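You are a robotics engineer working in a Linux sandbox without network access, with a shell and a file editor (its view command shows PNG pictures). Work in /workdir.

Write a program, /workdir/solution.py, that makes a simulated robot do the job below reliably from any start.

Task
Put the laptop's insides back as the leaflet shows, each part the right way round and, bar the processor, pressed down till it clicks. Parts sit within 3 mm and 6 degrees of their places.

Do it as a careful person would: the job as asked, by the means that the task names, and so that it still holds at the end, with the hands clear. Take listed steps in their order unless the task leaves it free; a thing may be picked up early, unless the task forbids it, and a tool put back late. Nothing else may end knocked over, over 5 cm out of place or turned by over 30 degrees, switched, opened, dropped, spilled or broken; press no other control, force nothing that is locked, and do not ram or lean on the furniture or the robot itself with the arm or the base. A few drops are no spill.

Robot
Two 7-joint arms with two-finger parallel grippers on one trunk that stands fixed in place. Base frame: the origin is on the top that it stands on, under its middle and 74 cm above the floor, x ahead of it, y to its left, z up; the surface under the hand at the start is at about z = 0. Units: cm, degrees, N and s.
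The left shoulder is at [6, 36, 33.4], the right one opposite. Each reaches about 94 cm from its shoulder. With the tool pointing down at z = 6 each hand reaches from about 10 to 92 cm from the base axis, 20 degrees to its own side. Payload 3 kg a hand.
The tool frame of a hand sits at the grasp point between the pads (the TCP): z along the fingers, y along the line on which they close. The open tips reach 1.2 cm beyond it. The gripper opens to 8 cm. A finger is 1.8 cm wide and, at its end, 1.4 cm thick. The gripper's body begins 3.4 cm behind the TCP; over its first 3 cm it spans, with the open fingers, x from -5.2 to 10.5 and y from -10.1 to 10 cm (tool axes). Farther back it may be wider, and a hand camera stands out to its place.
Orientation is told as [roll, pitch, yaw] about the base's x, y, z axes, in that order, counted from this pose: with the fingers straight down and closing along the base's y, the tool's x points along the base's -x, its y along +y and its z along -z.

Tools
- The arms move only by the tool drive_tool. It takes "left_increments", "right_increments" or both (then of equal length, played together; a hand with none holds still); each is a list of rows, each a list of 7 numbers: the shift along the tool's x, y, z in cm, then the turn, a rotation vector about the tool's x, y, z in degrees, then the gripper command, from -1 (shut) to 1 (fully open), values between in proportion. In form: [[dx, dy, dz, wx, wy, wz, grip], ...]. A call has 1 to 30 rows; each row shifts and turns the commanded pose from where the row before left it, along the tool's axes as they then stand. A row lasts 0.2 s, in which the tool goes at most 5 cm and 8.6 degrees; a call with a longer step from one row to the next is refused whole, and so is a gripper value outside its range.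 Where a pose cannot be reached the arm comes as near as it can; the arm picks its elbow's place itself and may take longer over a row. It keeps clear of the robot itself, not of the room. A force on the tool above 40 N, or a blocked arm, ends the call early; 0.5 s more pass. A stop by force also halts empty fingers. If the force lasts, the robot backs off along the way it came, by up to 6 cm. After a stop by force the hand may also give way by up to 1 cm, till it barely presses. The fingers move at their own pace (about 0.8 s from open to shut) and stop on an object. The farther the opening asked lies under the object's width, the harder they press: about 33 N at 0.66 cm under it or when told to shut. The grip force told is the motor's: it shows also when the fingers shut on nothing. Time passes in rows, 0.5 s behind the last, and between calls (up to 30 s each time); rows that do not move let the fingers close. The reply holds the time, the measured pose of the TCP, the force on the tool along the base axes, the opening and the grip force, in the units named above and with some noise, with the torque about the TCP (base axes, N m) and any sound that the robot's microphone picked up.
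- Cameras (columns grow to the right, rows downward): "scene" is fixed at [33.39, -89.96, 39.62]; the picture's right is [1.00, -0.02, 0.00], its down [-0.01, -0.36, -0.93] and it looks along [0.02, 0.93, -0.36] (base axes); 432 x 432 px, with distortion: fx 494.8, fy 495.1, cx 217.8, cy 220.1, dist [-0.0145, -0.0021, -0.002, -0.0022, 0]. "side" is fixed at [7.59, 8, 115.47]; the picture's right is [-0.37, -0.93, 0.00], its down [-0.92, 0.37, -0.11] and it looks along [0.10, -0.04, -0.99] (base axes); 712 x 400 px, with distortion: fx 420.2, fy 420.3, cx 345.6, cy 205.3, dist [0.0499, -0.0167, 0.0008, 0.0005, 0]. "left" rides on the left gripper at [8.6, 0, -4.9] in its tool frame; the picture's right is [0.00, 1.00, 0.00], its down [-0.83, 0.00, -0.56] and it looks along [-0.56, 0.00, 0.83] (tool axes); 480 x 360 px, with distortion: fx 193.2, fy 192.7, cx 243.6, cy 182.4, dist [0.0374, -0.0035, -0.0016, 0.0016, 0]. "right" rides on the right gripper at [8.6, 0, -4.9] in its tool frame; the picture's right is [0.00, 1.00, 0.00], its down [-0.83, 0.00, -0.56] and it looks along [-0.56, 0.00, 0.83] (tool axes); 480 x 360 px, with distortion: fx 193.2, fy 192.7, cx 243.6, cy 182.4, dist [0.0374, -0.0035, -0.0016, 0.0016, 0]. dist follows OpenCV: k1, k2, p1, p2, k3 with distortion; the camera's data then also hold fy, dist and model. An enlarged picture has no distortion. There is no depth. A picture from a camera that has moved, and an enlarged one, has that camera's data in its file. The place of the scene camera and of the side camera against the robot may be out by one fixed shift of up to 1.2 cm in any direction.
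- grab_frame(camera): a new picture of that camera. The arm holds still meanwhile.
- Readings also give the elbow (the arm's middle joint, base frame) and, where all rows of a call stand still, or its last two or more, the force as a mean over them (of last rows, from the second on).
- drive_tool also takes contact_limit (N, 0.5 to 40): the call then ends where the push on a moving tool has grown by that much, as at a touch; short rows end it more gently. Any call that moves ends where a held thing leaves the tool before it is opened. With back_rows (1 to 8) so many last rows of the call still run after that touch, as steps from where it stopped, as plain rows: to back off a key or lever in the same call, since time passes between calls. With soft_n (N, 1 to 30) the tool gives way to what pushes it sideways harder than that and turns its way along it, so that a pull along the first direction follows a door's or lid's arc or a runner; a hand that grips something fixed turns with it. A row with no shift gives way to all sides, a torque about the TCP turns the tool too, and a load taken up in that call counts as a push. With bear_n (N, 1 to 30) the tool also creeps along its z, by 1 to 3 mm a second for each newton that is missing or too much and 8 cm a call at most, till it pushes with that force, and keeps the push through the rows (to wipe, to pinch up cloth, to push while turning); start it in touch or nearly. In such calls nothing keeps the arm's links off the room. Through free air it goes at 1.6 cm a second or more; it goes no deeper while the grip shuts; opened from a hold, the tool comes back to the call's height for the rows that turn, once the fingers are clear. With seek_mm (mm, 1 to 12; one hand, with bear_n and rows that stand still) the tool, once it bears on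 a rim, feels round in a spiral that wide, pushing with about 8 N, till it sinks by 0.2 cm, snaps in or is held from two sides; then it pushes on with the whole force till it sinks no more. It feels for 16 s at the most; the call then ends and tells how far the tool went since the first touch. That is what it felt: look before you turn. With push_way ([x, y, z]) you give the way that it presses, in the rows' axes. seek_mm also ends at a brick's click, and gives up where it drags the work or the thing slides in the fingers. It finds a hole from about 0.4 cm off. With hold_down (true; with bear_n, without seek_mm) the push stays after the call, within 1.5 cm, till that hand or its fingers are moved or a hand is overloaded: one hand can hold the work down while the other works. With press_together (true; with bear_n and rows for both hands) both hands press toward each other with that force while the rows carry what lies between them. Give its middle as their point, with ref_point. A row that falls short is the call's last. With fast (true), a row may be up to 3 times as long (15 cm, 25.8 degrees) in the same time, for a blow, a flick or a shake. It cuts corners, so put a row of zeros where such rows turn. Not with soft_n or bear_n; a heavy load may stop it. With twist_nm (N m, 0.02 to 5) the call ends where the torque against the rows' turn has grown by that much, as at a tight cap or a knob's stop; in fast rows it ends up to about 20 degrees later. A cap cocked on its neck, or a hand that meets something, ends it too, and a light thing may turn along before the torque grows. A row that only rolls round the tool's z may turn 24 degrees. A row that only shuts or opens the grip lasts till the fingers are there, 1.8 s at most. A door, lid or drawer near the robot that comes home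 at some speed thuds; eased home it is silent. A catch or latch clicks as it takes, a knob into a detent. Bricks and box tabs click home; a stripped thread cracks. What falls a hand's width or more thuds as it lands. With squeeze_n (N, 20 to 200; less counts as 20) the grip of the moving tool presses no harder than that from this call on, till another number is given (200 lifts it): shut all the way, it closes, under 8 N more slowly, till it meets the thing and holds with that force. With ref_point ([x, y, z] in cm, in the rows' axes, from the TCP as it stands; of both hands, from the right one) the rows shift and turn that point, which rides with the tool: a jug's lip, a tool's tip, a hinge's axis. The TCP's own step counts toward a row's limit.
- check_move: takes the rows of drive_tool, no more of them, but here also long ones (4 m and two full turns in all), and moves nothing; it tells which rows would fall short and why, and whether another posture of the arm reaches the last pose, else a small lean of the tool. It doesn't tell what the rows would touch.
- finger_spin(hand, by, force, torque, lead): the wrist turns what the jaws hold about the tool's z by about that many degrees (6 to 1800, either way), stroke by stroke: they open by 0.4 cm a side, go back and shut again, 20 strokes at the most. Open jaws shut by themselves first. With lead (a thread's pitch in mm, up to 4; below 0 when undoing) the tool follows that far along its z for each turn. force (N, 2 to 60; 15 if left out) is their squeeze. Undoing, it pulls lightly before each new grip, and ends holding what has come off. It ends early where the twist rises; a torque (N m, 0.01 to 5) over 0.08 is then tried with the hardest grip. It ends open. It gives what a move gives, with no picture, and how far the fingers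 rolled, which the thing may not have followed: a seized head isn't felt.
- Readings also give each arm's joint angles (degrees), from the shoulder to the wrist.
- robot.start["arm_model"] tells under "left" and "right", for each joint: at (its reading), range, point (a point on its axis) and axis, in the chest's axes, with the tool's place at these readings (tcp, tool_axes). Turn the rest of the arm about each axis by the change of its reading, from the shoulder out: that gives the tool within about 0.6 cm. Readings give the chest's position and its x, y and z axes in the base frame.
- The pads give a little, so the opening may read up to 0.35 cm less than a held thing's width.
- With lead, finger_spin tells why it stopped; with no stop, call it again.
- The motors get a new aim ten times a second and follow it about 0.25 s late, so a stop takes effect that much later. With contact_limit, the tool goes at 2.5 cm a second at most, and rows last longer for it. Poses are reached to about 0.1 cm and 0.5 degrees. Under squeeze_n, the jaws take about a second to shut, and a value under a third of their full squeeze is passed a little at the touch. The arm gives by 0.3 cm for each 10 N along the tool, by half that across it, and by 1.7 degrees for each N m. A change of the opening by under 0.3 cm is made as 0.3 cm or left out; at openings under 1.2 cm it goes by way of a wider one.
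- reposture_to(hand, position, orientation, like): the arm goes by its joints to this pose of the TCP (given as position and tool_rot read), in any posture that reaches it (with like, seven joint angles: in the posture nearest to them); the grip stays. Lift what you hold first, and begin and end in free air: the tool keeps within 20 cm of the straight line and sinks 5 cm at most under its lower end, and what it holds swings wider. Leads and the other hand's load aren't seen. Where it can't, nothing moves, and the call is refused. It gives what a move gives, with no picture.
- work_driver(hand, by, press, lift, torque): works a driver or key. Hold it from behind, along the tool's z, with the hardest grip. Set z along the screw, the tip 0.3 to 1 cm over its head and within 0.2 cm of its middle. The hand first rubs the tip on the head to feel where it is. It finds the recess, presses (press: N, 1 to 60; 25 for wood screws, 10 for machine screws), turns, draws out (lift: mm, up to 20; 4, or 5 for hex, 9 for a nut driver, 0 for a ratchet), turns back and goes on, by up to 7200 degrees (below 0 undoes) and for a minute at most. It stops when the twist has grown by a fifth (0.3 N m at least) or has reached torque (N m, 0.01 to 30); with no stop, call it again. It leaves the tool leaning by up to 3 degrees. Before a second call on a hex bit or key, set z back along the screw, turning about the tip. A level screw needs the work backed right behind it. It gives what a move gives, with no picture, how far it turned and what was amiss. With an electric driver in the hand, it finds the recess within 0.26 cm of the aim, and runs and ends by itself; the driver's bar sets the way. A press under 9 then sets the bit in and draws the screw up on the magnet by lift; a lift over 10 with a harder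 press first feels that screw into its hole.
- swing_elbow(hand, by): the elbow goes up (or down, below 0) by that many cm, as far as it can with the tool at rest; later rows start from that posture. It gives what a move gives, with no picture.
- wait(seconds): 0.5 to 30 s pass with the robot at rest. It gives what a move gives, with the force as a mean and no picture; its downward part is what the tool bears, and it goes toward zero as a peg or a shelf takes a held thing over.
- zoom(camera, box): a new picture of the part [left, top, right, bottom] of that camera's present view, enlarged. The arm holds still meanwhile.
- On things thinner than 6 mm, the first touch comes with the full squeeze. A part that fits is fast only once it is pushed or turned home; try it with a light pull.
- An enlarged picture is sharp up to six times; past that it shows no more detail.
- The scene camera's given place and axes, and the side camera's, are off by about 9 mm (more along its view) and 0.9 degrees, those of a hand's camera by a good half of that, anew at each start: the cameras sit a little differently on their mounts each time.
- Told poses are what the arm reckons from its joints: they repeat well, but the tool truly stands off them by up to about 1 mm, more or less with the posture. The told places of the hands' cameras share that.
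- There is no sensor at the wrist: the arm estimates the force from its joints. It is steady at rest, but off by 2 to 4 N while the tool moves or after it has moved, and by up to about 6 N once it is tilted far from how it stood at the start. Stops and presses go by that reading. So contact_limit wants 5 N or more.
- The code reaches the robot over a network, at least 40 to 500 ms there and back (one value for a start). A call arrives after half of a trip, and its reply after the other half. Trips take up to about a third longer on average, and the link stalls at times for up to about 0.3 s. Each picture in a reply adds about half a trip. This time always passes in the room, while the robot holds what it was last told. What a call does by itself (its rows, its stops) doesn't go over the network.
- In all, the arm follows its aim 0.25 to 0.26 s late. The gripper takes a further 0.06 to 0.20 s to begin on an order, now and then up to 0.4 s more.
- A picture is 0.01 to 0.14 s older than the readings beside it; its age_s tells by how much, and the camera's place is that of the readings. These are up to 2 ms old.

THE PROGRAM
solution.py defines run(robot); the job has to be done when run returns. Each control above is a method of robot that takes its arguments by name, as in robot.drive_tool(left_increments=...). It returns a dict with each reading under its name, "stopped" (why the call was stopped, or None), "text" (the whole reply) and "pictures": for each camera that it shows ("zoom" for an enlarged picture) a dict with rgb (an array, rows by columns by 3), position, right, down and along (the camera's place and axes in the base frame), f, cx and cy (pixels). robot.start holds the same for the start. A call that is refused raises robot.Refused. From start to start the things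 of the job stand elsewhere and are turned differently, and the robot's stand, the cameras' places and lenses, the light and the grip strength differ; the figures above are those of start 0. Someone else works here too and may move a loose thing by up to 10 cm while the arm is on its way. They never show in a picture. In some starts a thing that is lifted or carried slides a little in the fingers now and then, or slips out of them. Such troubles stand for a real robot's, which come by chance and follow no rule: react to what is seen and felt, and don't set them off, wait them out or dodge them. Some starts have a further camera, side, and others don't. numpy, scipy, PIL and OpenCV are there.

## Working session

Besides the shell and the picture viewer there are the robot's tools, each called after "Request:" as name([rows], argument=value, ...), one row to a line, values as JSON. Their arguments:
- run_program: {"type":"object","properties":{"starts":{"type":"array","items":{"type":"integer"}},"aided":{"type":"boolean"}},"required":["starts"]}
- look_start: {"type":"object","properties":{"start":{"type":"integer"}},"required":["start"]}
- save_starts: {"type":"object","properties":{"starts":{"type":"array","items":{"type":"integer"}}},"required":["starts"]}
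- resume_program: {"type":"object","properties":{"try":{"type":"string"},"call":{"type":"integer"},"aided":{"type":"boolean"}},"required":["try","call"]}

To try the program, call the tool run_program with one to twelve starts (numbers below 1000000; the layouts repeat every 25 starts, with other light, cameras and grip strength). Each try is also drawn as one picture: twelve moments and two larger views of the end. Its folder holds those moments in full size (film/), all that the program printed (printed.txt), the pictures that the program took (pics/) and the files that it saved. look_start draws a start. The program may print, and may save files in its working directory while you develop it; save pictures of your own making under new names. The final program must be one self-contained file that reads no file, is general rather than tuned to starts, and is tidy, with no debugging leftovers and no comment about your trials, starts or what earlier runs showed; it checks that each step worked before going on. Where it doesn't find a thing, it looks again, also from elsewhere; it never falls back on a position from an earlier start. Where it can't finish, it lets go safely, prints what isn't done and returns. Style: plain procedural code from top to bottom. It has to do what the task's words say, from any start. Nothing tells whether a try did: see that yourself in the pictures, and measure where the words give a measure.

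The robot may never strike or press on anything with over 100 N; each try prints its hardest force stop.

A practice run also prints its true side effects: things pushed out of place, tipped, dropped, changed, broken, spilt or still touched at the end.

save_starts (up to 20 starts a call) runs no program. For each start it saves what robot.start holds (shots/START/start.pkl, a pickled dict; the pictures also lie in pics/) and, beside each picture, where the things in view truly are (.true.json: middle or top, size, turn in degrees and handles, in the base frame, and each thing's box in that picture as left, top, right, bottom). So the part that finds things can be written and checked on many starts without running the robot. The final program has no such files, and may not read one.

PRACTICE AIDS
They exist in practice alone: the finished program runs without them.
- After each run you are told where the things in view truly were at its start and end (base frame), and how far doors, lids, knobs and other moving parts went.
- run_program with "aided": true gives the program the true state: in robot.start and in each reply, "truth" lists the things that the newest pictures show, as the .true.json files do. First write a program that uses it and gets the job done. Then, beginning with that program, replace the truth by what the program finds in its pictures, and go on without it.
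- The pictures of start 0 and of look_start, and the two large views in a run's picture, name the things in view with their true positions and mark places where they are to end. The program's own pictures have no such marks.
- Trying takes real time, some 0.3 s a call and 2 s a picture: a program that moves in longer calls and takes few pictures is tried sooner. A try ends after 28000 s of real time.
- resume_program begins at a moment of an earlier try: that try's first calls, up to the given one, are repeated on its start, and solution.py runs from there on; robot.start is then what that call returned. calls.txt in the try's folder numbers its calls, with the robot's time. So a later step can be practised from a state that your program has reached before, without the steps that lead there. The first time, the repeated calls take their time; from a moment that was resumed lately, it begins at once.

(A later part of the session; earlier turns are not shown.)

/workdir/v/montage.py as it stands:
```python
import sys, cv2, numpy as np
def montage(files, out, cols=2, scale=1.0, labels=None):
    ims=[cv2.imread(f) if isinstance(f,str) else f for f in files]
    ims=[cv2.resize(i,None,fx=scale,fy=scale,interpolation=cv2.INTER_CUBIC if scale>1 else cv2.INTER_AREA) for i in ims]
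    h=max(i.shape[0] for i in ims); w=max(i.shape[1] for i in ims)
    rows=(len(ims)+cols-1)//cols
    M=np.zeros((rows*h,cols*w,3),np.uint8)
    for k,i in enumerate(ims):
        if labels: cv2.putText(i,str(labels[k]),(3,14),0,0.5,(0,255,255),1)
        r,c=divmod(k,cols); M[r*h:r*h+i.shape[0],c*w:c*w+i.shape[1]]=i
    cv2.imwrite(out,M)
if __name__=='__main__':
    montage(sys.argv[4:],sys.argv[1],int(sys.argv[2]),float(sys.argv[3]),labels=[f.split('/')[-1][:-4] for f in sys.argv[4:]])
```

```bash
cd /workdir; cat src/a_geom.py src/b_models.py
```

```text
"""Puts a laptop's insides back into its case, in the order of the leaflet.

Lengths are in cm. A pose is a 4 x 4 matrix. In the frame of the case and of each
seated part, x points to the right, y away from the robot and z up.
"""
from types import SimpleNamespace as Record

import cv2
import numpy as np
from scipy.ndimage import maximum_filter1d
from scipy.spatial import ConvexHull
from scipy.spatial.transform import Rotation

RANDOM = np.random.default_rng(0)
UP = np.array([0.0, 0.0, 1.0])


# ---------------------------------------------------------------- geometry

def unit(v):
    return v / np.maximum(np.linalg.norm(v, axis=-1, keepdims=True), 1e-9)


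def dot(a, b):
    return np.sum(a * b, axis=-1)


def shift(x=0.0, y=0.0, z=0.0):
    pose = np.eye(4)
    pose[:3, 3] = x, y, z
    return pose


def turn(x=0.0, y=0.0, z=0.0):
    """The pose turned by this rotation vector, in degrees."""
    pose = np.eye(4)
    pose[:3, :3] = Rotation.from_rotvec([x, y, z], degrees=True).as_matrix()
    return pose


def inverse(pose):
    return np.linalg.inv(pose)


def apply(pose, points):
    return np.asarray(points, float) @ pose[:3, :3].T + pose[:3, 3]


def rotation_of(pose):
    return Rotation.from_matrix(pose[:3, :3]).as_rotvec(degrees=True)


def nudged(pose, step):
    """The pose shifted by step[:3] and turned about its own origin by step[3:], in base axes."""
    result = turn(*step[3:]) @ pose
    result[:3, 3] = pose[:3, 3] + step[:3]
    return result


def difference(pose, start):
    """The step that nudges start to pose."""
    return np.r_[pose[:3, 3] - start[:3, 3], rotation_of(pose @ inverse(start))]


def gap(pose, other):
    """Distance and angle between two poses."""
    step = difference(pose, other)
    return np.linalg.norm(step[:3]), np.linalg.norm(step[3:])


def tilt_of(pose):
    return np.degrees(np.arccos(np.clip(pose[2, 2], -1, 1)))


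# ---------------------------------------------------------------- shapes

def box(x0, x1, y0, y1, z0, z1, colour):
    """A solid is its corners and its colour. One without colour only hides and blocks."""
    return np.array([(x, y, z) for x in (x0, x1) for y in (y0, y1) for z in (z0, z1)], float), colour


def slab(x, y, width, depth, z0, z1, colour):
    return box(x - width / 2, x + width / 2, y - depth / 2, y + depth / 2, z0, z1, colour)


def rod(start, end, radius, colour):
    start, end = np.array(start, float), np.array(end, float)
    along = unit(end - start)
    across = unit(np.cross(along, [0.0, 1.0, 0.0] if abs(along[2]) > 0.9 else UP))
    angles = np.arange(16)[:, None] * np.pi / 8
    ring = radius * (np.cos(angles) * across + np.sin(angles) * np.cross(along, across))
    return np.r_[start + ring, end + ring], colour


def disc(x, y, radius, z0, z1, colour):
    return rod((x, y, z0), (x, y, z1), radius, colour)


def prism(outline, z0, z1, colour):
    return np.array([(x, y, z) for x, y in outline for z in (z0, z1)], float), colour


def joined(*solids):
    return np.concatenate([corners for corners, _ in solids]), None


def shape(solids):
    """Faces and edges of a set of convex solids."""
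    planes, owner, ends, sides = [], [], [], []
    for index, (corners, _) in enumerate(solids):
        hull = ConvexHull(corners)
        _, first, face = np.unique(np.round(hull.equations, 5), axis=0, return_index=True, return_inverse=True)
        face = face.ravel() + len(planes)
        planes += list(hull.equations[first])
        owner += [index] * len(first)
        for a, triangle in enumerate(hull.simplices):
            for k, b in enumerate(hull.neighbors[a]):
                if face[a] < face[b]:
                    ends.append(corners[np.delete(triangle, k)])
                    sides.append((face[a], face[b]))
    owner = np.array(owner)
    corners = np.concatenate([corners for corners, _ in solids])
    colours = np.array([colour or (np.nan,) * 3 for _, colour in solids], float)
    return Record(solids=solids, planes=np.array(planes), owner=owner, ends=np.array(ends), sides=np.array(sides),
                  first=np.searchsorted(owner, np.arange(len(solids))), colours=colours[owner],
                  corners=corners, low=corners.min(0), high=corners.max(0))


def cast(body, origins, rays):
    """How far each ray goes till it meets the body, and which face it meets (-1 for none)."""
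    rays = np.broadcast_to(rays, np.broadcast_shapes(np.shape(origins), np.shape(rays)))
    normals = body.planes[:, :3].T.astype(np.float32)
    slope = rays.astype(np.float32) @ normals
    slope[np.abs(slope) < 1e-7] = 1e-7
    crossing = -(np.float32(origins) @ normals + np.float32(body.planes[:, 3])) / slope
    entering = np.where(slope < 0, crossing, -np.inf)
    near = np.maximum.reduceat(entering, body.first, axis=1)
    far = np.minimum.reduceat(np.where(slope > 0, crossing, np.inf), body.first, axis=1)
    near[(near > far) | (far < 0)] = np.inf
    face = np.where(body.owner == near.argmin(1)[:, None], entering, -np.inf).argmax(1)
    depth = near.min(1)
    return depth, np.where(np.isfinite(depth), face, -1)
# ---------------------------------------------------------------- the laptop

BLACK, PAD, GREY, WHITE, STEEL = (50, 50, 48), (70, 70, 68), (125, 128, 127), (215, 213, 195), (175, 175, 170)
GREEN, TEAL, NAVY, BLUE, RED = (45, 115, 65), (25, 100, 125), (35, 80, 150), (20, 115, 180), (175, 55, 45)
GOLD, YELLOW, ORANGE, COPPER, CREAM = (215, 175, 60), (195, 160, 30), (215, 150, 45), (195, 115, 55), (200, 190, 155)


def rounded(width, depth, radius):
    return [(sx * (width / 2 - radius * (1 - np.cos(a))), sy * (depth / 2 - radius * (1 - np.sin(a))))
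            for sx in (-1, 1) for sy in (-1, 1) for a in np.radians([0, 30, 60, 90])]


def seat(x, y, width, depth, floor, top, colour):
    """A raised pad with a pair of guides at each corner."""
    solids = [slab(x, y, width - 0.1, depth - 0.1, floor, top, colour)]
    for sx in (-1, 1):
        for sy in (-1, 1):
            along_x, along_y = min(0.7, 0.22 * width), min(0.7, 0.22 * depth)
            solids += [slab(x + sx * (width - along_x) / 2, y + sy * (depth / 2 + 0.17), along_x, 0.26, floor, top + 0.45, None),
                       slab(x + sx * (width / 2 + 0.17), y + sy * (depth - along_y) / 2, 0.26, along_y, floor, top + 0.45, None)]
    return solids


PROCESSOR = [slab(0, 0, 3.5, 3.5, 0, 0.25, GREEN), slab(0, 0, 1.6, 1.3, 0.25, 0.35, STEEL),
             prism([(-1.7, -1.7), (-0.7, -1.7), (-1.7, -0.7)], 0.25, 0.26, GOLD)]
FAN = [prism(rounded(5.6, 5.6, 0.4), 0, 1.1, BLACK), box(-2.5, 2.5, 2.15, 2.75, 1.1, 1.11, ORANGE),
       disc(0, -0.1, 0.95, 1.1, 1.11, WHITE)]
DRIVE = [slab(0, 0, 7.8, 5.4, 0, 0.8, STEEL), box(-3.2, 1.8, -2, 2, 0.8, 0.81, WHITE),
         box(3.3, 3.91, -1.8, 1.8, 0.8, 0.81, BLACK)]
BATTERY = [slab(0, 0, 15, 5.4, 0, 0.9, BLACK), box(-5.8, -3.2, 1.7, 2.7, 0.9, 0.91, WHITE)]
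SPEAKER = [slab(0, 0, 1.8, 4.8, 0, 1.1, BLACK), slab(0, 0, 1.2, 2.6, 1.1, 1.11, STEEL),
           disc(0, 1.93, 0.32, 1.1, 1.11, BLUE), disc(0, -1.93, 0.32, 1.1, 1.11, BLUE)]
HINGE = [slab(0, 0, 3.2, 1.4, 0, 0.4, STEEL), rod((-1.2, 0, 0.8), (1.2, 0, 0.8), 0.45, STEEL)]
JACK = [slab(0, 0, 1.6, 1.4, 0, 1.2, YELLOW), box(0.3, 0.82, -0.72, 0.72, 1.05, 1.22, BLACK)]
PORTS = [slab(0, 0, 2.8, 4.0, 0, 0.3, RED), box(0, 1.4, 0.25, 1.65, 0.3, 1.0, STEEL),
         box(0, 1.4, -1.65, -0.25, 0.3, 1.0, STEEL), box(-1.15, -0.65, -0.8, 0.8, 0.3, 0.55, WHITE)]
MEMORY = [slab(0, 0, 6.8, 3.0, 0, 0.3, GREEN), box(-3.2, 3.2, -1.49, -1.1, 0.3, 0.31, GOLD),
          *[slab(x, 0.3, 1.2, 1.7, 0.3, 0.4, BLACK) for x in (-2.4, -0.8, 0.8, 2.4)]]
RADIO = [slab(0, 0, 3.0, 2.7, 0, 0.3, NAVY), box(-1.3, 1.3, -1.33, -0.98, 0.3, 0.31, GOLD),
         box(-1.1, 1.1, -0.5, 1.0, 0.3, 0.42, STEEL)]
COIN = [disc(0, 0, 1.0, 0, 0.32, STEEL), disc(0, 0, 0.7, 0.32, 0.33, WHITE)]
SINK = [slab(0, 0, 6.4, 3.0, 0, 0.15, STEEL), slab(0, 0, 2.6, 2.6, 0.15, 1.15, COPPER)]
BOARD = [slab(0, 0, 17, 10.5, 0, 0.16, TEAL), slab(-0.45, 1.25, 1.4, 3.0, 0.16, 1.2, STEEL),
         *seat(-4.9, 1.7, 3.5, 3.5, 0.16, 0.45, CREAM), *seat(4.6, 3.0, 6.8, 3.0, 0.16, 0.45, PAD),
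         *seat(4.6, -2.65, 6.8, 3.0, 0.16, 0.45, PAD), *seat(-6.05, -3.5, 3.0, 2.7, 0.16, 0.45, PAD),
         *seat(-1.25, -3.6, 2.0, 2.0, 0.16, 0.45, PAD)]
CASE = [slab(0, 0, 34, 24, 0, 1.0, BLUE), prism(rounded(32, 22.4, 1.0), 1.0, 1.2, GREY),
        *[slab(0, side * 11.08, 30, 0.24, 1.2, 1.7, GREY) for side in (-1, 1)],
        *[slab(side * 15.88, 0, 0.24, 20.4, 1.2, 1.7, GREY) for side in (-1, 1)],
        *[disc(x, y, 0.3, 1.0, 1.02, STEEL) for x in (-16.5, 16.5) for y in (-11.5, 11.5)],
        *[slab(x, -2.5, 1.4, 1.8, 1.0, 1.9, STEEL) for x in (-16.4, 16.4)],
        *[disc(x, y, 0.42, 1.2, 1.6, GOLD) for x, y in ((-6.45, 9.52), (9.35, 5.03), (1.78, 0.32))],
        *seat(-12.55, 9.55, 3.2, 1.4, 1.2, 1.3, PAD), *seat(13.13, 9.55, 3.2, 1.4, 1.2, 1.3, PAD),
        *seat(-12.18, 2.2, 5.6, 5.6, 1.2, 1.3, PAD), *seat(14.58, 5.8, 1.6, 1.4, 1.2, 1.3, PAD),
        *seat(13.98, 0.95, 2.8, 4.0, 1.2, 1.3, PAD), *seat(-14.27, -6.6, 1.8, 4.8, 1.2, 1.3, PAD),
        *seat(14.27, -6.6, 1.8, 4.8, 1.2, 1.3, PAD), *seat(-8.14, -6.07, 7.8, 5.4, 1.2, 1.3, PAD),
        *seat(4.45, -6.07, 15, 5.4, 1.2, 1.3, PAD)]
PINK = (200, 145, 150)
MATS = [box(-42.1, -18.95, -14.2, 15.4, 0, 0.2, PINK), box(18.85, 42.75, -14.2, 15.4, 0, 0.2, PINK),
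        *[slab(x, y, width, depth, 0.2, top, PINK) for x, y, width, depth, top in (
            (-29.5, 9.5, 14.4, 8.3, 0.8), (-23.5, -1.3, 4.4, 2.2, 1.6), (-37.8, -1.15, 1.1, 1.1, 0.8),
            (-33.6, -10.5, 6.4, 4.7, 0.8), (-23.5, -10.5, 4.9, 4.9, 0.8), (28.05, 10.95, 14.4, 4.7, 0.8),
            (21.5, 2.6, 1.1, 4.1, 0.8), (26.8, 2.6, 1.1, 4.1, 0.8), (33.05, 2.7, 1.1, 2.5, 0.8),
            (38.1, 2.7, 1.1, 2.5, 0.8), (22.15, -5.0, 2.8, 2.8, 0.8), (28.85, -5.0, 2.3, 2.0, 0.8),
            (35.55, -5.0, 2.1, 3.3, 0.8), (41.0, -5.05, 1.3, 1.3, 0.8), (23.9, -11.7, 6.1, 2.3, 0.8),
            (34.1, -11.7, 6.1, 2.3, 0.8))]]
SURROUNDINGS = [joined(box(-21.2, 21.2, 17.9, 38, 0, 0.4, None), box(-21.2, 21.2, 33, 38, 25, 26, None)),  # leaflet
                joined(box(52.5, 85, 18, 38, 0, 0.4, None), box(52.5, 85, 33, 38, 25, 26, None)),  # the other kit
                box(48.6, 85, -14.3, -6.5, 0, 2.4, None), box(53.3, 85, 9.3, 16, 0, 2.4, None), box(59, 85, -7, 10, 0, 4, None),
                box(-100, 100, 37, 60, 0, 150, None)]  # wall
ROBOT_BODY = [*[disc(6, y, 7.6, 0, 45, None) for y in (-36, 36)], *[box(-10, 7.5, y - 9.6, y + 9.6, 0, 2, None) for y in (-36, 36)],
              *[box(-10, 5, y - 8, y + 8, 0, 14, None) for y in (-36, 36)], box(-10, 7, -6.5, 6.5, 0, 12, None), disc(0, 0, 5, 0, 120, None)]
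```

```bash
cd /workdir; cat src/c_fit.py src/d_arm.py
```

```text
# ---------------------------------------------------------------- fitting shapes to pictures

MOUNT = {"left": np.eye(4), "right": np.eye(4)}  # how each hand camera sits, against its told place
WHITE_BALANCE = {"left": np.ones(3), "right": np.ones(3)}


def view_of(picture, hand):
    told = np.eye(4)
    axes = np.array([picture["right"], picture["down"], picture["along"]], float).T
    told[:3, :3] = Rotation.from_matrix(axes).as_matrix()
    told[:3, 3] = picture["position"]
    return Record(rgb=np.float32(picture["rgb"]), told=told, hand=hand, f=picture["f"],
                  centre=np.array([picture["cx"], picture["cy"]]), blurred={}, hiding=[])


def camera_of(view):
    return view.told @ MOUNT[view.hand]


def project(view, points):
    local = apply(inverse(camera_of(view)), points)
    return view.centre + view.f * local[..., :2] / np.maximum(local[..., 2:], 0.1)


def in_picture(view, pixels, margin=2):
    return np.all((pixels > margin) & (pixels < np.array(view.rgb.shape[1::-1]) - 1 - margin), axis=-1)


def colours_at(view, pixels, blur):
    blur = round(max(blur, 0.7) * 2) / 2
    if blur not in view.blurred:
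        view.blurred[blur] = cv2.GaussianBlur(view.rgb, (0, 0), blur)
    found = cv2.remap(view.blurred[blur], np.float32(pixels), None, cv2.INTER_LINEAR, borderMode=cv2.BORDER_REPLICATE)
    return found * np.float32(WHITE_BALANCE[view.hand])


def likeness(seen, colour):
    """0 to 1: whether a face of this colour can look so, allowing for shade and sheen."""
    light, own_light = seen.mean(-1, keepdims=True), colour.mean(-1, keepdims=True)
    hue, own_hue = (seen - light) / (light + 25), (colour - own_light) / (own_light + 25)
    depth = np.clip(dot(hue, own_hue) / (dot(own_hue, own_hue) + 1e-4), 0.4, 1.35)
    shiny = np.all(colour == STEEL, axis=-1)
    hue_off = np.linalg.norm(hue - depth[..., None] * own_hue, axis=-1)
    hue_off = np.maximum(hue_off - np.where(shiny, 0.16, 0.05 + 0.1 * np.linalg.norm(own_hue, axis=-1)), 0) / 0.08
    light_off = np.abs(np.log((light + 20) / (own_light + 20))[..., 0] + 0.1)
    light_off = np.maximum(light_off - np.where(shiny, 0.7, 0.4), 0) / 0.2
    return np.nan_to_num(np.exp(-0.5 * (hue_off ** 2 + light_off ** 2)), nan=1.0)


def unhidden(view, points):
    """Which points the camera sees past the things that are known to stand in its way."""
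    eye = camera_of(view)[:3, 3]
    free = in_picture(view, project(view, points))
    for body, pose in view.hiding:
        if free.any():
            origin = apply(inverse(pose), eye)
            free[free] = cast(body, origin, apply(inverse(pose), points[free]) - origin)[0] > 0.995
    return free


def outline(body, eye, spacing, sidestep):
    """Points on the edges that show from the eye, with the colours on either side."""
    facing = body.planes[:, :3] @ eye + body.planes[:, 3] > 0
    a, b = body.sides.T
    sharp = dot(body.planes[a, :3], body.planes[b, :3]) < 0.65
    shown = np.where(sharp, facing[a] | facing[b], facing[a] != facing[b]) & np.isfinite(body.colours[a, 0])
    span = body.ends[:, 1] - body.ends[:, 0]
    length = np.linalg.norm(span, axis=1)
    count = np.where(shown, np.ceil(np.sqrt(length * np.minimum(length, 3.0)) / spacing), 0).astype(int)
    edge = np.repeat(np.arange(len(count)), count)
    share = (np.arange(len(edge)) - (np.cumsum(count) - count)[edge] + 0.5) / count[edge]
    points = body.ends[edge, 0] + share[:, None] * span[edge]
    across = unit(np.cross(points - eye, span[edge]))
    faces = np.stack([cast(body, eye, points + side * sidestep * across - eye)[1] for side in (-1, 1)], 1)
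    own = np.where(sharp[edge, None], (faces == a[edge, None]) | (faces == b[edge, None]),
                   (faces >= 0) & (body.owner[faces] == body.owner[a[edge], None]))
    colours = np.where(faces[..., None] >= 0, body.colours[faces], np.nan)
    normals = body.planes[faces, :3]
    contrast = np.linalg.norm(colours[:, 0] - colours[:, 1], axis=1) / 70
    contrast += 0.3 * np.linalg.norm(normals[:, 0] - normals[:, 1], axis=1)
    weight = np.clip(np.nan_to_num(contrast, nan=1.0), 0, 1) * np.minimum(length[edge] / spacing, 1)
    keep = own.any(1) & (weight > 0.05) & ~np.any((faces >= 0) & np.isnan(colours[..., 0]), axis=1)
    return Record(points=points[keep], across=across[keep], along=unit(span[edge])[keep], edge=edge[keep],
                  colours=colours[keep], weight=weight[keep])


STEPS = np.arange(-15, 16)


def edge_matches(body, pose, view, reach):
    """For points on the body's edges: the steps in colour that lie across them, within reach."""
    camera = camera_of(view)
    eye = apply(inverse(pose), camera[:3, 3])
    pixel = np.linalg.norm(eye) / view.f
    spacing = np.linalg.norm(body.high - body.low) ** 0.5 * (0.06 + 0.12 * reach)
    edges = outline(body, eye, spacing, max(1.2 * pixel, reach / 12))
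    points = apply(pose, edges.points)
    seen = unhidden(view, points)
    if seen.sum() < 3:
        return None
    points, colours, weight = points[seen], edges.colours[seen], edges.weight[seen]
    pixels = project(view, points)
    along = unit(project(view, points + 0.01 * edges.along[seen] @ pose[:3, :3].T) - pixels)
    normal = along[:, ::-1] * [1, -1]
    normal *= np.sign(dot(normal, project(view, points + 0.01 * edges.across[seen] @ pose[:3, :3].T) - pixels))[:, None]
    local = apply(inverse(camera), points)
    scale = view.f / local[:, 2]
    stride = max(reach / 12 / pixel, 0.7)
    line = pixels[:, None] + stride * STEPS[:, None] * normal[:, None]
    taps = [colours_at(view, line + k * 1.5 * max(stride, 1.2) * along[:, None], 0.6 * stride) for k in (-1, 0, 1)]
    profile = sum(taps) / 3
    level = np.log(profile + 25)
    rise = level[:, 2:] - level[:, :-2]
    size = np.linalg.norm(rise, axis=-1)
    slant = np.linalg.norm(np.log(taps[2] + 25) - np.log(taps[0] + 25), axis=-1)[:, 3:-3] * stride / max(stride, 1.2)
    before, peak, after = size[:, 1:-3], size[:, 2:-2], size[:, 3:-1]
    offset = STEPS[3:-3] + 0.5 * np.clip((before - after) / np.minimum(before + after - 2 * peak, -1e-6), -1, 1)
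    strength = (peak > before) * (peak >= after) * peak ** 2 / (peak ** 2 + 0.06 ** 2 + 2 * slant ** 2)
    strength *= 0.75 + 0.25 * peak / (peak + 0.2)
    strength *= 0.25 + 0.75 * likeness(profile[:, :-6], colours[:, :1]) * likeness(profile[:, 6:], colours[:, 1:])
    expected = np.log(colours[:, 1] + 25) - np.log(colours[:, 0] + 25)
    sure = (np.linalg.norm(expected, axis=1) > 0.45) & ~np.all(colours == STEEL, axis=2).any(1)
    strength[sure[:, None] & (dot(rise[:, 2:-2], expected[:, None]) < 0)] *= 0.15
    strength *= in_picture(view, line[:, 3:-3])
    pull = np.c_[normal, -dot(normal, local[:, :2]) / local[:, 2]]
    base_pull = pull @ camera[:3, :3].T
    return Record(offset=offset * (stride / scale)[:, None], strength=strength, weight=weight, stride=stride / scale,
                  by_pose=np.c_[base_pull, np.radians(np.cross(points - pose[:3, 3], base_pull))],
                  by_mount=-np.c_[pull, np.radians(np.cross(local, pull))],
                  share=weight.sum() / edges.weight.sum(), edge=edges.edge[seen], pixels=pixels, normal=normal)


def all_matches(body, pose, views, reach):
    found = [match for match in (edge_matches(body, pose, view, reach) for view in views) if match]
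    return found and Record(**{key: np.concatenate([np.atleast_1d(vars(match)[key]) for match in found])
                               for key in vars(found[0])})


def best_step(match, slopes, stiffness, centre):
    """Random search for the step that brings most edge points onto steps in the picture."""
    table = np.maximum(match.strength, 0.7 * maximum_filter1d(match.strength, 3, axis=1))
    table = np.maximum(table, 0.3 * maximum_filter1d(match.strength, 5, axis=1)) * match.weight[:, None]
    table = np.pad(table, ((0, 0), (1, 1))).astype(np.float32)
    rate = np.float32(slopes / match.stride[:, None])
    middle = table.shape[1] // 2
    spread = np.linalg.inv(stiffness + (rate.T * match.weight) @ rate / match.weight.sum() / 9)
    best = np.zeros(slopes.shape[1])
    for count in (900, 400, 300):
        steps = np.r_[[best], RANDOM.multivariate_normal(best, spread, count)]
        index = np.clip(np.float32(steps) @ rate.T + middle + 0.5, 0, 2 * middle).astype(int)
        score = table[np.arange(len(table)), index].sum(1) / match.weight.sum()
        score -= 0.01 * dot((steps - centre) @ stiffness, steps - centre)
        top = steps[np.argsort(-score)[:25]]
        best, spread = top[0], 0.6 * np.cov(top.T) + 0.05 * spread
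    return best


def polished_step(match, slopes, stiffness, centre, step):
    """Robust least squares on the nearest steps in the picture."""
    for width in (2.0, 1.5, 1.5, 1.2, 1.2):
        miss = (match.offset - (slopes @ step)[:, None]) / (width * match.stride[:, None])
        claim = match.strength * np.exp(-0.5 * miss ** 2)
        nearest = np.arange(len(claim)), claim.argmax(1)
        weight = match.weight * claim[nearest] / (4 * match.stride) ** 2
        step = np.linalg.solve((slopes.T * weight) @ slopes + stiffness,
                               slopes.T @ (weight * match.offset[nearest]) + stiffness @ centre)
    return step


def fit(body, start, views, doubt, reaches=(0.6, 0.3, 0.15)):
    """The pose near start that suits the views. Doubt is how far off start may be: 3 shifts, 3 turns."""
    stiffness = np.diag(1 / np.square(doubt)) if np.ndim(doubt) == 1 else np.linalg.inv(doubt)
    pose = start
    for reach in reaches:
        match = all_matches(body, pose, views, reach)
        if not match:
            break
        centre = difference(start, pose)
        step = best_step(match, match.by_pose, stiffness, centre) if reach > 0.2 else np.zeros(6)
        pose = nudged(pose, polished_step(match, match.by_pose, stiffness, centre, step))
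    return pose


def edge_score(body, pose, views, slack=0.04):
    """0 to 1: how much of the body's outline the views show where the pose puts it."""
    match = all_matches(body, pose, views, 4 * slack)
    if not match or match.share.sum() < 0.3:
        return 0.0
    claim = match.strength * np.exp(-0.5 * (match.offset / np.maximum(slack, match.stride)[:, None]) ** 2)
    return float(np.average(claim.max(1), weights=match.weight))


def calibrate_mount(hand, body, pose, views, reaches):
    """Fits the mount of a hand camera, together with the pose of a body seen from several sides."""
    stiffness = np.diag(1 / np.square([1, 1, 1, 2, 2, 2] * 2))
    for reach in reaches:
        match = all_matches(body, pose, views, reach)
        step = polished_step(match, np.c_[match.by_pose, match.by_mount], stiffness, np.zeros(12), np.zeros(12))
        pose = nudged(pose, step[:6])
        MOUNT[hand] = MOUNT[hand] @ shift(*step[6:9]) @ turn(*step[9:])
    return pose
# ---------------------------------------------------------------- the arms

HANDS = ("right", "left")
SIDE = {"right": -1, "left": 1}
JOINT_RANGE = np.array([[-164, 164], [-99, 99], [-164, 164], [6, 174], [-164, 164], [-33, 179], [-209, 119]])
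TIP = 1.24  # from the grasp point to the fingertips
CAMERA = np.array([[0, -0.83, -0.56, 8.6], [1, 0, 0, 0], [0, -0.56, 0.83, -4.9], [0, 0, 0, 1]])
DOWN = turn(y=180)
ROBOT = Record(api=None, now=None, opening={"left": 8.0, "right": 8.0}, held={"left": None, "right": None}, heard=[])


class Trouble(Exception):
    """A step did not go as it should."""


def call(control, **arguments):
    reply = getattr(ROBOT.api, control)(**arguments)
    if "time_s" in reply and "left_position" in reply:
        ROBOT.now = reply
    ROBOT.heard += [line for line in reply["text"].splitlines() if line.startswith("sound")]
    return reply


def tool_pose(hand):
    pose = shift(*ROBOT.now[hand + "_position"])
    pose[:3, :3] = Rotation.from_euler("xyz", ROBOT.now[hand + "_tool_rot"], degrees=True).as_matrix()
    return pose @ DOWN


def pointing(place, yaw, pitch=0.0):
    """Tool pose with the fingers down; pitch swings them toward the camera's side."""
    return shift(*place) @ turn(z=yaw) @ turn(y=pitch) @ DOWN


def shoulder(hand):
    return np.array([6.0, 36.0 * SIDE[hand], 33.4])


def bearing(hand, place):
    return np.degrees(np.arctan2(*(place - shoulder(hand))[1::-1]))


def signed_angle(a, b, axis):
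    return np.degrees(np.arctan2(dot(np.cross(a, b), axis), dot(a, b)))


def posture(hand, pose):
    """The easiest elbow-up posture that reaches the tool pose, or None."""
    base, mirror = shoulder(hand), -SIDE[hand]
    x, y, z = pose[:3, :3].T
    roll = np.arange(-200, 111, 5.0)
    outward = np.outer(-np.cos(np.radians(roll)), x) + np.outer(np.sin(np.radians(mirror * roll)), y)
    wrist = pose[:3, 3] - 20.7 * z - 8.8 * outward
    wrist_axis = np.cross(outward, z)
    span = np.linalg.norm(base - wrist, axis=1)
    home = (base - wrist) / span[:, None]
    upper, fore = np.hypot(31.6, 8.25), np.hypot(38.4, 8.25)
    upper_crank, fore_crank = np.arctan2(8.25, 31.6), np.arctan2(8.25, 38.4)
    flat = home - dot(home, wrist_axis)[:, None] * wrist_axis
    with np.errstate(invalid="ignore", divide="ignore"):
        bend = np.pi + upper_crank + fore_crank - np.arccos((upper ** 2 + fore ** 2 - span ** 2) / (2 * upper * fore))
        opening = np.arccos((fore ** 2 + span ** 2 - upper ** 2) / (2 * fore * span)) + fore_crank
        cosine = (np.cos(opening) / np.linalg.norm(flat, axis=1))[:, None]
        back = unit(flat) * cosine + np.cross(wrist_axis, unit(flat)) * np.sqrt(1 - cosine ** 2)
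        elbow_axis = unit(np.cross(home, back))
        elbow = wrist + 38.4 * back - 8.25 * np.cross(elbow_axis, back)
        rising = unit(elbow - base) * np.cos(upper_crank) - np.cross(elbow_axis, unit(elbow - base)) * np.sin(upper_crank)
        facing = unit(np.cross(elbow_axis, UP) * [1, 1, 0])
        lean = np.sign(dot(rising, facing))[:, None]
        heading = unit(lean * rising * [1, 1, 0] + 0.02 * facing)
        joints = np.c_[mirror * np.degrees(np.arctan2(heading[:, 1], heading[:, 0])),
                       lean[:, 0] * np.degrees(np.arccos(rising[:, 2])),
                       mirror * signed_angle(np.cross(UP, heading), elbow_axis, rising), np.degrees(bend),
                       mirror * signed_angle(elbow_axis, wrist_axis, -back), signed_angle(-back, z, wrist_axis), roll]
    margin = np.minimum(joints - JOINT_RANGE[:, 0], JOINT_RANGE[:, 1] - joints)
    swing = np.degrees(np.abs(np.arcsin(elbow_axis[:, 2])))
    strain = swing / 25 + np.sum(np.maximum(0, 1 - margin / 25) ** 2, axis=1) + np.maximum(0, 75 - joints[:, 3]) / 20
    clear = np.min([np.linalg.norm((wrist - shoulder(other))[:, :2], axis=1) for other in HANDS], axis=0) > 16
    possible = (margin.min(1) > 3) & (joints[:, 3] > 45) & (swing < 35) & (wrist[:, 2] > 9) & clear
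    if not possible.any():
        return None
    best = np.argmin(np.where(possible, strain, np.inf))
    return Record(joints=joints[best], elbow=elbow[best], wrist=wrist[best], strain=strain[best])


def rows_along(hand, start, poses, pace=4.5, swing=8.0):
    rows = []
    for goal in poses:
        distance, angle = gap(goal, start)
        count = int(max(1, np.ceil(distance / pace), np.ceil(angle / swing)))
        step = difference(goal, start) / count
        for _ in range(count):
            rows.append([*map(float, np.r_[step[:3] @ start[:3, :3], step[3:] @ start[:3, :3]]), ROBOT.opening[hand] / 4 - 1])
            start = nudged(start, step)
    return rows


def drive(hand, *poses, pace=4.5, **options):
    """Moves the tool straight through the poses. Tells why it was stopped, if it was."""
    rows = rows_along(hand, tool_pose(hand), poses, pace)
    for first in range(0, len(rows), 30):
        stopped = call("drive_tool", **{hand + "_increments": rows[first:first + 30]}, **options)["stopped"]
        if stopped:
            return stopped
    return None


def set_fingers(hand, opening, **options):
    ROBOT.opening[hand] = float(np.clip(opening, 0, 8))
    call("drive_tool", **{hand + "_increments": [[0, 0, 0, 0, 0, 0, ROBOT.opening[hand] / 4 - 1]]}, **options)
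    return ROBOT.now[hand + "_grip_width"]


def look(hand, target, width):
    """An enlarged picture that takes in about that many cm round the target."""
    local = apply(inverse(tool_pose(hand) @ CAMERA), target)
    half = int(np.clip(97 * width / max(local[2], 1) * np.linalg.norm(local) / max(local[2], 1), 40, 236)) // 4 * 4
    extent = np.array([half, half * 3 // 4])
    middle = np.clip([242, 181] + 193 * local[:2] / max(local[2], 1), extent, [480, 360] - extent).astype(int)
    reply = call("zoom", camera=hand, box=[*map(int, middle - extent), *map(int, middle + extent)])
    return view_of(reply["pictures"]["zoom"], hand)
```

```bash
cd /workdir; cat src/e_room.py src/f_find.py src/x_collect.py v/dev.py v/build v/last
```

```text
# ---------------------------------------------------------------- the room, and moving through it

CELL, CORNER, MAP_SIZE = 0.1, np.array([-20.0, -100.0]), (1150, 1950)
ROOM = Record(fixed=np.zeros(MAP_SIZE, np.float32), case={}, parts=[])


def stamp(heights, body, pose):
    """Raises the height map to the top of the body."""
    planes = body.planes @ inverse(pose)
    for index, (corners, _) in enumerate(body.solids):
        cells = (apply(pose, corners)[:, :2] - CORNER) / CELL
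        (x0, y0), (x1, y1) = np.clip([cells.min(0), cells.max(0) + 2], 0, MAP_SIZE).astype(int)
        x, y = CORNER[0] + CELL * np.arange(x0, x1)[:, None], CORNER[1] + CELL * np.arange(y0, y1)
        top, bottom = np.inf, -np.inf
        for a, b, c, d in planes[body.owner == index]:
            level = -(a * x + b * y + d - 0.03 * np.hypot(a, b)) / (c if abs(c) > 1e-6 else 1e-6)
            top, bottom = (np.minimum(top, level), bottom) if c > -1e-6 else (top, np.maximum(bottom, level))
        heights[x0:x1, y0:y1] = np.maximum(heights[x0:x1, y0:y1], np.where(top > bottom, top, 0))


def height_maps(without=None):
    """A sharp map for the fingers and a widened one for the rest of the hand."""
    heights = ROOM.fixed.copy()
    for part in ROOM.parts:
        if part.pose is not None and part is not without:
            stamp(heights, part.kind.body, part.pose)
    return Record(plain=heights, sharp=cv2.dilate(heights, np.ones((3, 3))), wide=cv2.dilate(heights, np.ones((21, 21))))


def height_at(heights, points):
    cells = np.clip((points[..., :2] - CORNER) / CELL + 0.5, 0, np.array(MAP_SIZE) - 1).astype(int)
    return heights[cells[..., 0], cells[..., 1]]


def room_below(heights, pose, points):
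    points = apply(pose, points)
    return float(np.min(points[:, 2] - height_at(heights, points)))


def skin(solids, spacing):
    """Points all over the outside of the solids."""
    found = []
    for corners, _ in solids:
        for a, b, c in corners[ConvexHull(corners).simplices]:
            count = int(np.linalg.norm([a - b, b - c, c - a], axis=1).max() / spacing) + 2
            u, v = np.mgrid[:count + 1, :count + 1].reshape(2, -1, 1) / count
            found.append((a + u * (b - a) + v * (c - a))[(u + v)[:, 0] < 1.001])
    found = np.concatenate(found)
    return found[np.unique(np.round(found / spacing * 1.2), axis=0, return_index=True)[1]]


FINGER = [joined(box(-0.75, 0.75, 0, 1.4, 1.2, TIP, None), box(-0.9, 0.9, 0, 1.4, -1.0, 1.1, None)),
          joined(box(-0.9, 0.9, 0.8, 1.4, -1.1, -1.0, None), box(-1.05, 1.05, 1.0, 2.7, -3.4, -2.8, None))]
PALM = [joined(box(-1.4, 1.4, -9.8, 9.8, -3.5, -3.4, None), box(-3.1, 3.1, -10.3, 10.3, -12.5, -9, None)),
        box(-5.6, -3, -1.8, 1.8, -11.5, -6, None),
        joined(*[box(x, x + 0.1, -1.5, 1.5, z, z + 0.1, None) for x, z in ((10.5, -5.8), (12.5, -9), (7.6, -7.2), (3, -13))]),
        disc(0, 0, 6.5, -26, -12, None)]
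FINGER_POINTS = np.r_[skin(FINGER, 0.25), FINGER[0][0]]
PALM_POINTS = skin(PALM, 1.5)


def finger_points(opening):
    one = FINGER_POINTS + [0, opening / 2, 0]
    return np.r_[one, one * [1, -1, 1]]


def hand_shape(opening):
    fingers = [((corners + [0, opening / 2, 0]) * [1, side, 1], None) for corners, _ in FINGER for side in (-1, 1)]
    return shape(fingers + PALM[:1])


def outer_points(hand):
    """Points on the hand and on what it holds, in the tool frame."""
    points = np.r_[PALM_POINTS, finger_points(ROBOT.opening[hand])[::12]]
    part = ROBOT.held[hand]
    return points if part is None else np.r_[points, apply(part.in_hand, part.kind.points)]


def heading_of(pose):
    """The tool's turn about the upright, and its lean apart from that turn."""
    lean = pose @ DOWN
    yaw = np.degrees(np.arctan2(lean[1, 0] - lean[0, 1], lean[0, 0] + lean[1, 1]))
    return yaw, rotation_of(turn(z=-yaw) @ lean)


def way_across(hand, start, goal, roll, height):
    """Poses from above start to above goal that keep off the shoulder and within the wrist's range."""
    ends = np.array([start[:3, 3], goal[:3, 3]])
    (yaw, lean), (last_yaw, last_lean) = heading_of(start), heading_of(goal)
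    spin = bearing(hand, ends[1]) - bearing(hand, ends[0]) + SIDE[hand] * (roll - ROBOT.now[hand + "_joint angles"][6])
    spin += (last_yaw - yaw - spin + 180) % 360 - 180
    radii = np.linalg.norm((ends - shoulder(hand))[:, :2], axis=1)
    count = int(max(1, np.ceil(np.linalg.norm(ends[1] - ends[0]) / 4), np.ceil(abs(spin) / 7.5)))
    poses = []
    for share in np.linspace(0, 1, count + 1):
        outward = (ends[0] + share * (ends[1] - ends[0]) - shoulder(hand)) * [1, 1, 0]
        least = min(radii[0] + share * (radii[1] - radii[0]), 34)
        place = (shoulder(hand) + unit(outward) * max(np.linalg.norm(outward), least)) * [1, 1, 0]
        place[2] = max(height, ends[0, 2] + share * (ends[1, 2] - ends[0, 2]))
        poses.append(shift(*place) @ turn(z=yaw + share * spin) @ turn(*(lean + share * (last_lean - lean))) @ DOWN)
    return poses


def arrived(hand, goal):
    distance, angle = gap(tool_pose(hand), goal)
    return distance < 0.7 and angle < 3


def reposture(hand, pose, joints):
    angles = Rotation.from_matrix((pose @ DOWN)[:3, :3]).as_euler("xyz", degrees=True)
    try:
        call("reposture_to", hand=hand, position=list(pose[:3, 3]), orientation=list(angles), like=list(joints))
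    except ROBOT.api.Refused as refusal:
        raise Trouble(f"the {hand} arm cannot take up its posture: {refusal}")


def travel(hand, goal, maps=None):
    """Goes up, across and down to the goal, clear of all that is known."""
    maps, stance = maps or height_maps(), posture(hand, goal)
    if stance is None:
        raise Trouble(f"the {hand} hand cannot reach {goal[:3, 3].round()}")
    start, points = tool_pose(hand), outer_points(hand)
    for height in np.arange(3, 45, 2.0):
        way = way_across(hand, start, goal, stance.joints[6], height)
        if all(room_below(maps.wide, pose, points) > 2.5 for pose in way):
            break
    stopped = drive(hand, *[pose for pose in way if gap(pose, start)[0] > 0.3 or gap(pose, start)[1] > 1] or [goal])
    if not stopped and (not arrived(hand, way[-1]) or np.linalg.norm(ROBOT.now[hand + "_elbow"] - stance.elbow) > 16):
        above = shift(z=max(0, 14 - way[-1][2, 3])) @ way[-1]
        drive(hand, shift(z=max(0, 14 - tool_pose(hand)[2, 3])) @ tool_pose(hand))
        reposture(hand, above, (posture(hand, above) or stance).joints)
    if not stopped and not arrived(hand, goal):
        stopped = drive(hand, goal, pace=2.5)
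    if stopped or not arrived(hand, goal):
        raise Trouble(f"the {hand} hand did not get to {goal[:3, 3].round()}: {stopped or 'it fell short'}")


def use(hand):
    """Takes the other hand out of the way."""
    other = HANDS[hand == "right"]
    rest = pointing((36, 62 * SIDE[other], 36), 40 * SIDE[other])
    if gap(tool_pose(other), rest)[0] > 3:
        travel(other, rest)


def aimed_at(target, distance, yaw, pitch):
    """The tool pose whose camera sees the target from that distance, clear of the fingers."""
    pose = pointing((0, 0, 0), yaw, pitch)
    sight = apply(pose, [-np.sin(np.radians(44)), 0, np.cos(np.radians(44))])
    return shift(*(target - distance * sight - apply(pose, CAMERA[:3, 3]))) @ pose


def within_reach(hand, pose, maps, clearance=2.0):
    return room_below(maps.wide, pose, outer_points(hand)) > clearance and posture(hand, pose)


def line_is_free(maps, eye, target):
    points = target + np.linspace(0.2, 1, 30)[:, None] * (eye - target)
    return bool(np.all(points[:, 2] > height_at(maps.plain, points)))


def vantage(hand, target, distance, maps, sidesteps=(0,), leaning=44, turned=0):
    """Tool poses, side by side, from which to look at the target; None if there are none."""
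    choices = sorted((abs(pitch - leaning) / 12 + abs(yaw - turned) / 50, yaw, pitch)
                     for yaw in range(-150, 181, 30) for pitch in (44, 32, 56, 20, 68, 8, 80, -4))
    for _, yaw, pitch in choices:
        middle = aimed_at(target, distance, bearing(hand, target) + yaw, pitch)
        poses = [middle @ shift(y=sidestep) for sidestep in sidesteps]
        stances = [line_is_free(maps, (pose @ CAMERA)[:3, 3], target) and within_reach(hand, pose, maps) for pose in poses]
        if all(stance and stance.strain < 1.5 for stance in stances):
            return poses
    return None


def picture_of(hand, target, width):
    view = look(hand, target, width)
    view.hiding = [(hand_shape(ROBOT.now[hand + "_grip_width"]), tool_pose(hand))]
    return view
# ---------------------------------------------------------------- searching pictures for shapes

def from_above(view, level, cell, window):
    """The view laid flat on a level, within the window (x0, x1, y0, y1)."""
    xs, ys = np.arange(window[0], window[1], cell), np.arange(window[2], window[3], cell)
    points = np.stack(np.meshgrid(xs, ys, [level], indexing="ij"), -1)[:, :, 0]
    pixels = project(view, points)
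    pixel = np.linalg.norm(points.mean((0, 1)) - camera_of(view)[:3, 3]) / view.f
    seen = unhidden(view, points.reshape(-1, 3)).reshape(points.shape[:2])
    return Record(rgb=colours_at(view, pixels, 0.4 * cell / pixel), seen=seen, cell=cell,
                  origin=points[0, 0], layers={})


MARGIN = 60


def layer(flat, key):
    """How well each spot shows an edge of one of eight directions, or a colour."""
    if key not in flat.layers:
        if isinstance(key, tuple):
            response = cv2.blur(likeness(flat.rgb, np.float32(key)), (2, 2))
        else:
            if "slope" not in flat.layers:
                level = np.log(flat.rgb + 25)
                slope = np.sum((cv2.Sobel(level, -1, 0, 1) + 1j * cv2.Sobel(level, -1, 1, 0)) ** 2, axis=-1) / 16
                flat.layers["slope"] = slope / (np.abs(slope) + 0.1 ** 2)
            slope = flat.layers["slope"]
            response = np.maximum(np.real(slope * np.exp(-1j * key * np.pi / 4)), 0) ** 3 / (np.abs(slope) ** 2 + 1e-6)
            response = cv2.dilate(np.float32(response), np.ones((3, 3)))
            response = response - 0.5 * cv2.blur(response, (11, 11))
        flat.layers[key] = np.pad(np.float32(np.where(flat.seen, response, 0.25)), MARGIN, constant_values=0.25)
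    return flat.layers[key]


def pattern_of(body, rest, cell):
    """Edge points and colour spots of the body, as it looks from above when it lies in the rest pose."""
    eye = apply(inverse(rest), [0, 0, 200.0])
    edges = outline(body, eye, cell, cell / 2)
    chosen = np.searchsorted(np.cumsum(edges.weight), np.linspace(0, edges.weight.sum(), 58)[1:-1])
    along = edges.along[chosen] @ rest[:3, :3].T
    corners = apply(rest, body.corners)
    spots = np.c_[RANDOM.uniform(corners.min(0)[:2], corners.max(0)[:2], (600, 2)), np.zeros(600)]
    faces = cast(body, eye, apply(inverse(rest), spots) - eye)[1]
    colours = np.nan_to_num(np.where(faces[:, None] >= 0, body.colours[faces], 0))
    patches = [(tuple(colour), spots[np.all(colours == colour, axis=1)]) for colour in np.unique(colours, axis=0) if colour.any()]
    patches = [(colour, found[:int(np.sqrt(len(found)))]) for colour, found in patches if len(found) > 8]
    return Record(points=apply(rest, edges.points[chosen]), normals=np.arctan2(along[:, 1], along[:, 0]) + np.pi / 2,
                  patches=patches, radius=np.linalg.norm(corners[:, :2], axis=1).max(), rest=rest)


def likely_poses(flat, pattern, period, count):
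    """The best places and turns for the pattern in the flattened view, with their scores."""
    rows, columns = flat.seen.shape
    best, best_yaw = np.zeros((rows, columns), np.float32), np.zeros((rows, columns))
    spots = sum(len(found) for _, found in pattern.patches)
    for yaw in np.linspace(0, period, int(period / min(12, np.degrees(2.2 * flat.cell / pattern.radius))) + 1, endpoint=False):
        directions = np.round((pattern.normals + np.radians(yaw)) * 8 / np.pi).astype(int) % 8
        groups = [zip(map(int, directions), apply(turn(z=yaw), pattern.points)),
                  [(colour, point) for colour, found in pattern.patches for point in apply(turn(z=yaw), found)]]
        sums = np.zeros((2, rows, columns), np.float32)
        for total, group in zip(sums, groups):
            for key, point in group:
                i, j = MARGIN + round(point[0] / flat.cell), MARGIN + round(point[1] / flat.cell)
                total += layer(flat, key)[i:i + rows, j:j + columns]
        score = np.maximum(sums[0], 0) / len(directions) * (sums[1] / spots) ** 2
        best_yaw[score > best] = yaw
        best = np.maximum(best, score)
    peaks = np.argwhere(flat.seen & (best == cv2.dilate(best, np.ones((9, 9)))))
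    peaks = sorted(map(tuple, peaks), key=lambda peak: -best[peak])[:count]
    return [(float(best[peak]), shift(*(flat.origin[:2] + flat.cell * np.array(peak))) @ turn(z=best_yaw[peak]) @ pattern.rest)
            for peak in peaks]
import pickle
_log=open('log.txt','w')
def print(*a): _log.write(' '.join(map(str,a))+'\n'); _log.flush()
np.set_printoptions(precision=2,suppress=True,linewidth=170)
def pack(v): return dict(rgb=np.uint8(v.rgb),told=v.told,hand=v.hand,f=v.f,centre=v.centre,tool=tool_pose(v.hand),w=ROBOT.now[v.hand+'_grip_width'])
def run(robot):
    ROBOT.api=robot; ROBOT.now=robot.start
    out={'survey':[],'calib':[],'close':[],'truth':{}}
    try: collect(robot,out)
    finally: pickle.dump(out,open('data.pkl','wb'))
def collect(robot,out):
    T={(t['name'],tuple(t['centre'])):t for t in robot.start['truth']}
    stamp(ROOM.fixed,shape(ROBOT_BODY),np.eye(4))
    h='right'; use(h)
    c=np.array([36,-8,1.])
    travel(h,aimed_at(c,42,0,40)); v=picture_of(h,c,80); out['first']=pack(v)
    case=shape(CASE)
    flat=from_above(v,1.2,0.4,(15,60,-45,30))
    cands=likely_poses(flat,pattern_of(case,np.eye(4),0.4),360,2); print([(s,p[:3,3],heading_of(p@DOWN)[0]) for s,p in cands])
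    p=fit(case,cands[0][1],[v],[.5,.5,.5,1,1,1],(1.5,1.0,0.5)); out['case']=p
    print(p[:3,3],rotation_of(p),edge_score(case,p,[v],0.1))
    F=shift(*p[:2,3])@turn(z=-90)
    stamp(ROOM.fixed,shape(CASE+MATS+SURROUNDINGS),F)
    maps=height_maps()
    for h in HANDS:
        use(h)
        for yaw,pitch,off in [(-80,44,0),(-80,15,0),(0,20,0),(0,44,0),(80,44,0),(80,20,0),(170,30,0),(170,5,0)]:
            c=apply(F,[0,0,1.2]); g=aimed_at(c,22,bearing(h,c)-SIDE[h]*yaw,pitch)
            if not within_reach(h,g,maps): print('skip',h,yaw,pitch); continue
            travel(h,g,maps)
            for x,y in ((-8,-5),(8,-5),(-8,5),(8,5)): out['calib'].append(pack(picture_of(h,apply(F,[x,y,1.2]),20)))
        print('calib',h,ROBOT.now['time_s'])
        ys=(6,-16,-38,-60) if h=='right' else (28,50)
        for i,y in enumerate(ys):
            for x in (10,27,44,60)[::1 if i%2 else -1]:
                c=np.array([x,y,1.]); c[2]=1
                if height_at(maps.plain,c)>20: c[0]+=8 if x<30 else -8
                if height_at(maps.plain,c)>4: c[0]=52
                ps=vantage(h,c,30,maps)
                if not ps: print('no vantage',c); continue
                try: travel(h,ps[0],maps)
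                except Trouble as e: print(e); continue
                out['survey'].append(pack(picture_of(h,c,34)))
        print('survey',h,ROBOT.now['time_s'])
        for t in call('grab_frame',camera='scene')['truth']:
            if not any(t['name']==k[0] and np.linalg.norm(np.subtract(t['centre'],k[1]))<0.5 for k in T): T[(t['name'],tuple(t['centre']))]=t
        for t in sorted(T.values(),key=lambda t:t['centre'][1]):
            c=np.array(t['centre'])
            if (c[1]>8)!=(h=='left'): continue
            size=max(t['size']); d=13+0.5*size
            ps=vantage(h,c,d,maps,(-.3*d,.3*d)) or vantage(h,c,d+5,maps,(-.3*d,.3*d))
            if not ps: print('no vantage',t['name'],c); continue
            vs=[]
            for g in ps:
                try: travel(h,g,maps)
                except Trouble as e: print(t['name'],e); continue
                vs.append(pack(picture_of(h,c,size*1.3+5)))
            now=[u for u in call('zoom',camera=h,box=[0,0,480,360])['truth'] if u['name']==t['name']]
            now=min(now,key=lambda u:np.linalg.norm(u['centre']-c)) if now else t
            out['close'].append((now,vs))
        print('close',h,ROBOT.now['time_s'])
    out['truth']=list(T.values())
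import sys,pickle,time,glob,json
sys.path.insert(0,'/workdir/v')
import numpy as np, cv2
np.set_printoptions(precision=2,suppress=True,linewidth=170)
for f in sorted(glob.glob('/workdir/src/[a-w]_*.py')): exec(compile(open(f).read(),f,'exec'))
from montage import montage
import ortho as O
def overlay(body,pose,view,s=1.5,crop=None,flip=True):
    im=cv2.resize(np.uint8(view.rgb[:,:,::-1]),None,fx=s,fy=s,interpolation=cv2.INTER_CUBIC)
    eye=apply(inverse(pose),camera_of(view)[:3,3]); px=np.linalg.norm(eye)/view.f
    e=outline(body,eye,5*px/s,1.2*px); P=apply(pose,e.points); ok=unhidden(view,P)
    for u,v in (project(view,P[ok])+.5)*s-.5: cv2.circle(im,(int(round(u)),int(round(v))),1,(0,0,255),-1)
    return np.ascontiguousarray(im[::-1,::-1]) if flip else im
def orth(view,pose,x0,x1,y0,y1,z,s,grid=0.5):
    return O.ortho(dict(rgb=np.uint8(view.rgb),f=view.f,cx=view.centre[0],cy=view.centre[1]),pose,x0,x1,y0,y1,z,s,T=camera_of(view),grid=grid)[0]
def face_offsets(body,pose,views,reach=0.25,thr=0.015):
    m=all_matches(body,pose,views,reach)
    a,b=body.sides[m.edge].T; t=unit(body.ends[m.edge,1]-body.ends[m.edge,0])
    A=np.linalg.inv(np.stack([body.planes[a,:3],body.planes[b,:3],t],1))
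    pull=m.by_pose[:,:3]@pose[:3,:3]
    n=len(body.planes); J=np.zeros((len(a),n)); i=np.arange(len(a))
    J[i,a]+=dot(pull,A[:,:,0]); J[i,b]+=dot(pull,A[:,:,1])
    step=np.zeros(n)
    for w in (5,4,3,2,2,1.5,1.5,1.2):
        miss=(m.offset-(J@step)[:,None])/(w*m.stride[:,None]); c=m.strength*np.exp(-.5*miss**2); k=c.argmax(1)
        W=m.weight*c[i,k]/0.03**2; H=(J.T*W)@J+np.eye(n)/0.15**2
        step=np.linalg.solve(H,J.T@(W*m.offset[i,k]))
    sd=np.sqrt(np.diag(np.linalg.inv(H)))
    for s,(c,col) in enumerate(body.solids):
        if col is None: continue
        idx=np.where(body.owner==s)[0]; out=[]
        if len(idx)>8:
            ax=np.argmax(np.abs(body.planes[idx,:3]).max(0)*0+[(np.abs(body.planes[idx,k])<1e-4).sum() for k in range(3)])
            side=[j for j in idx if abs(body.planes[j,ax])<1e-4]; o=[k for k in range(3) if k!=ax]
            if side:
                B=np.c_[body.planes[side][:,o],np.ones(len(side))]/sd[side,None]
                r=np.linalg.lstsq(B,step[side]/sd[side],rcond=None)[0]
                out.append('c{}={} dr={:.2f}'.format(''.join('xyz'[k] for k in o),c.mean(0)[o]+r[:2],r[2]))
            idx=[j for j in idx if j not in side]
        for j in idx:
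            k=np.abs(body.planes[j,:3]).argmax(); sg=body.planes[j,k]
            if abs(sg)>0.99 and sd[j]<0.04: out.append('xyz'[k]+('1' if sg>0 else '0')+'=%.2f'%((-body.planes[j,3]+step[j])*sg)+('(%+.2f)'%(step[j]*sg) if abs(step[j])>thr else ''))
        print(' ',s,c.mean(0).round(1),' '.join(sorted(out)))

def unpack(d):
    return Record(rgb=np.float32(d['rgb']),told=d['told'],hand=d['hand'],f=d['f'],centre=d['centre'],blurred={},hiding=[(hand_shape(d['w']),d['tool'])],tool=d['tool'])
#!/bin/bash
# v/build [experiment]  -> solution.py
cd /workdir
python3 - "$@" <<'P'
import sys,glob
fs=sorted(glob.glob('src/[a-w]_*.py'))+['src/x_%s.py'%a for a in sys.argv[1:]]
open('solution.py','w').write('\n\n'.join(open(f).read() for f in fs))
P
python3 -c "import ast;ast.parse(open('solution.py').read())"
#!/bin/bash
cat $(ls -d /workdir/runs/* | tail -1)/log.txt
```

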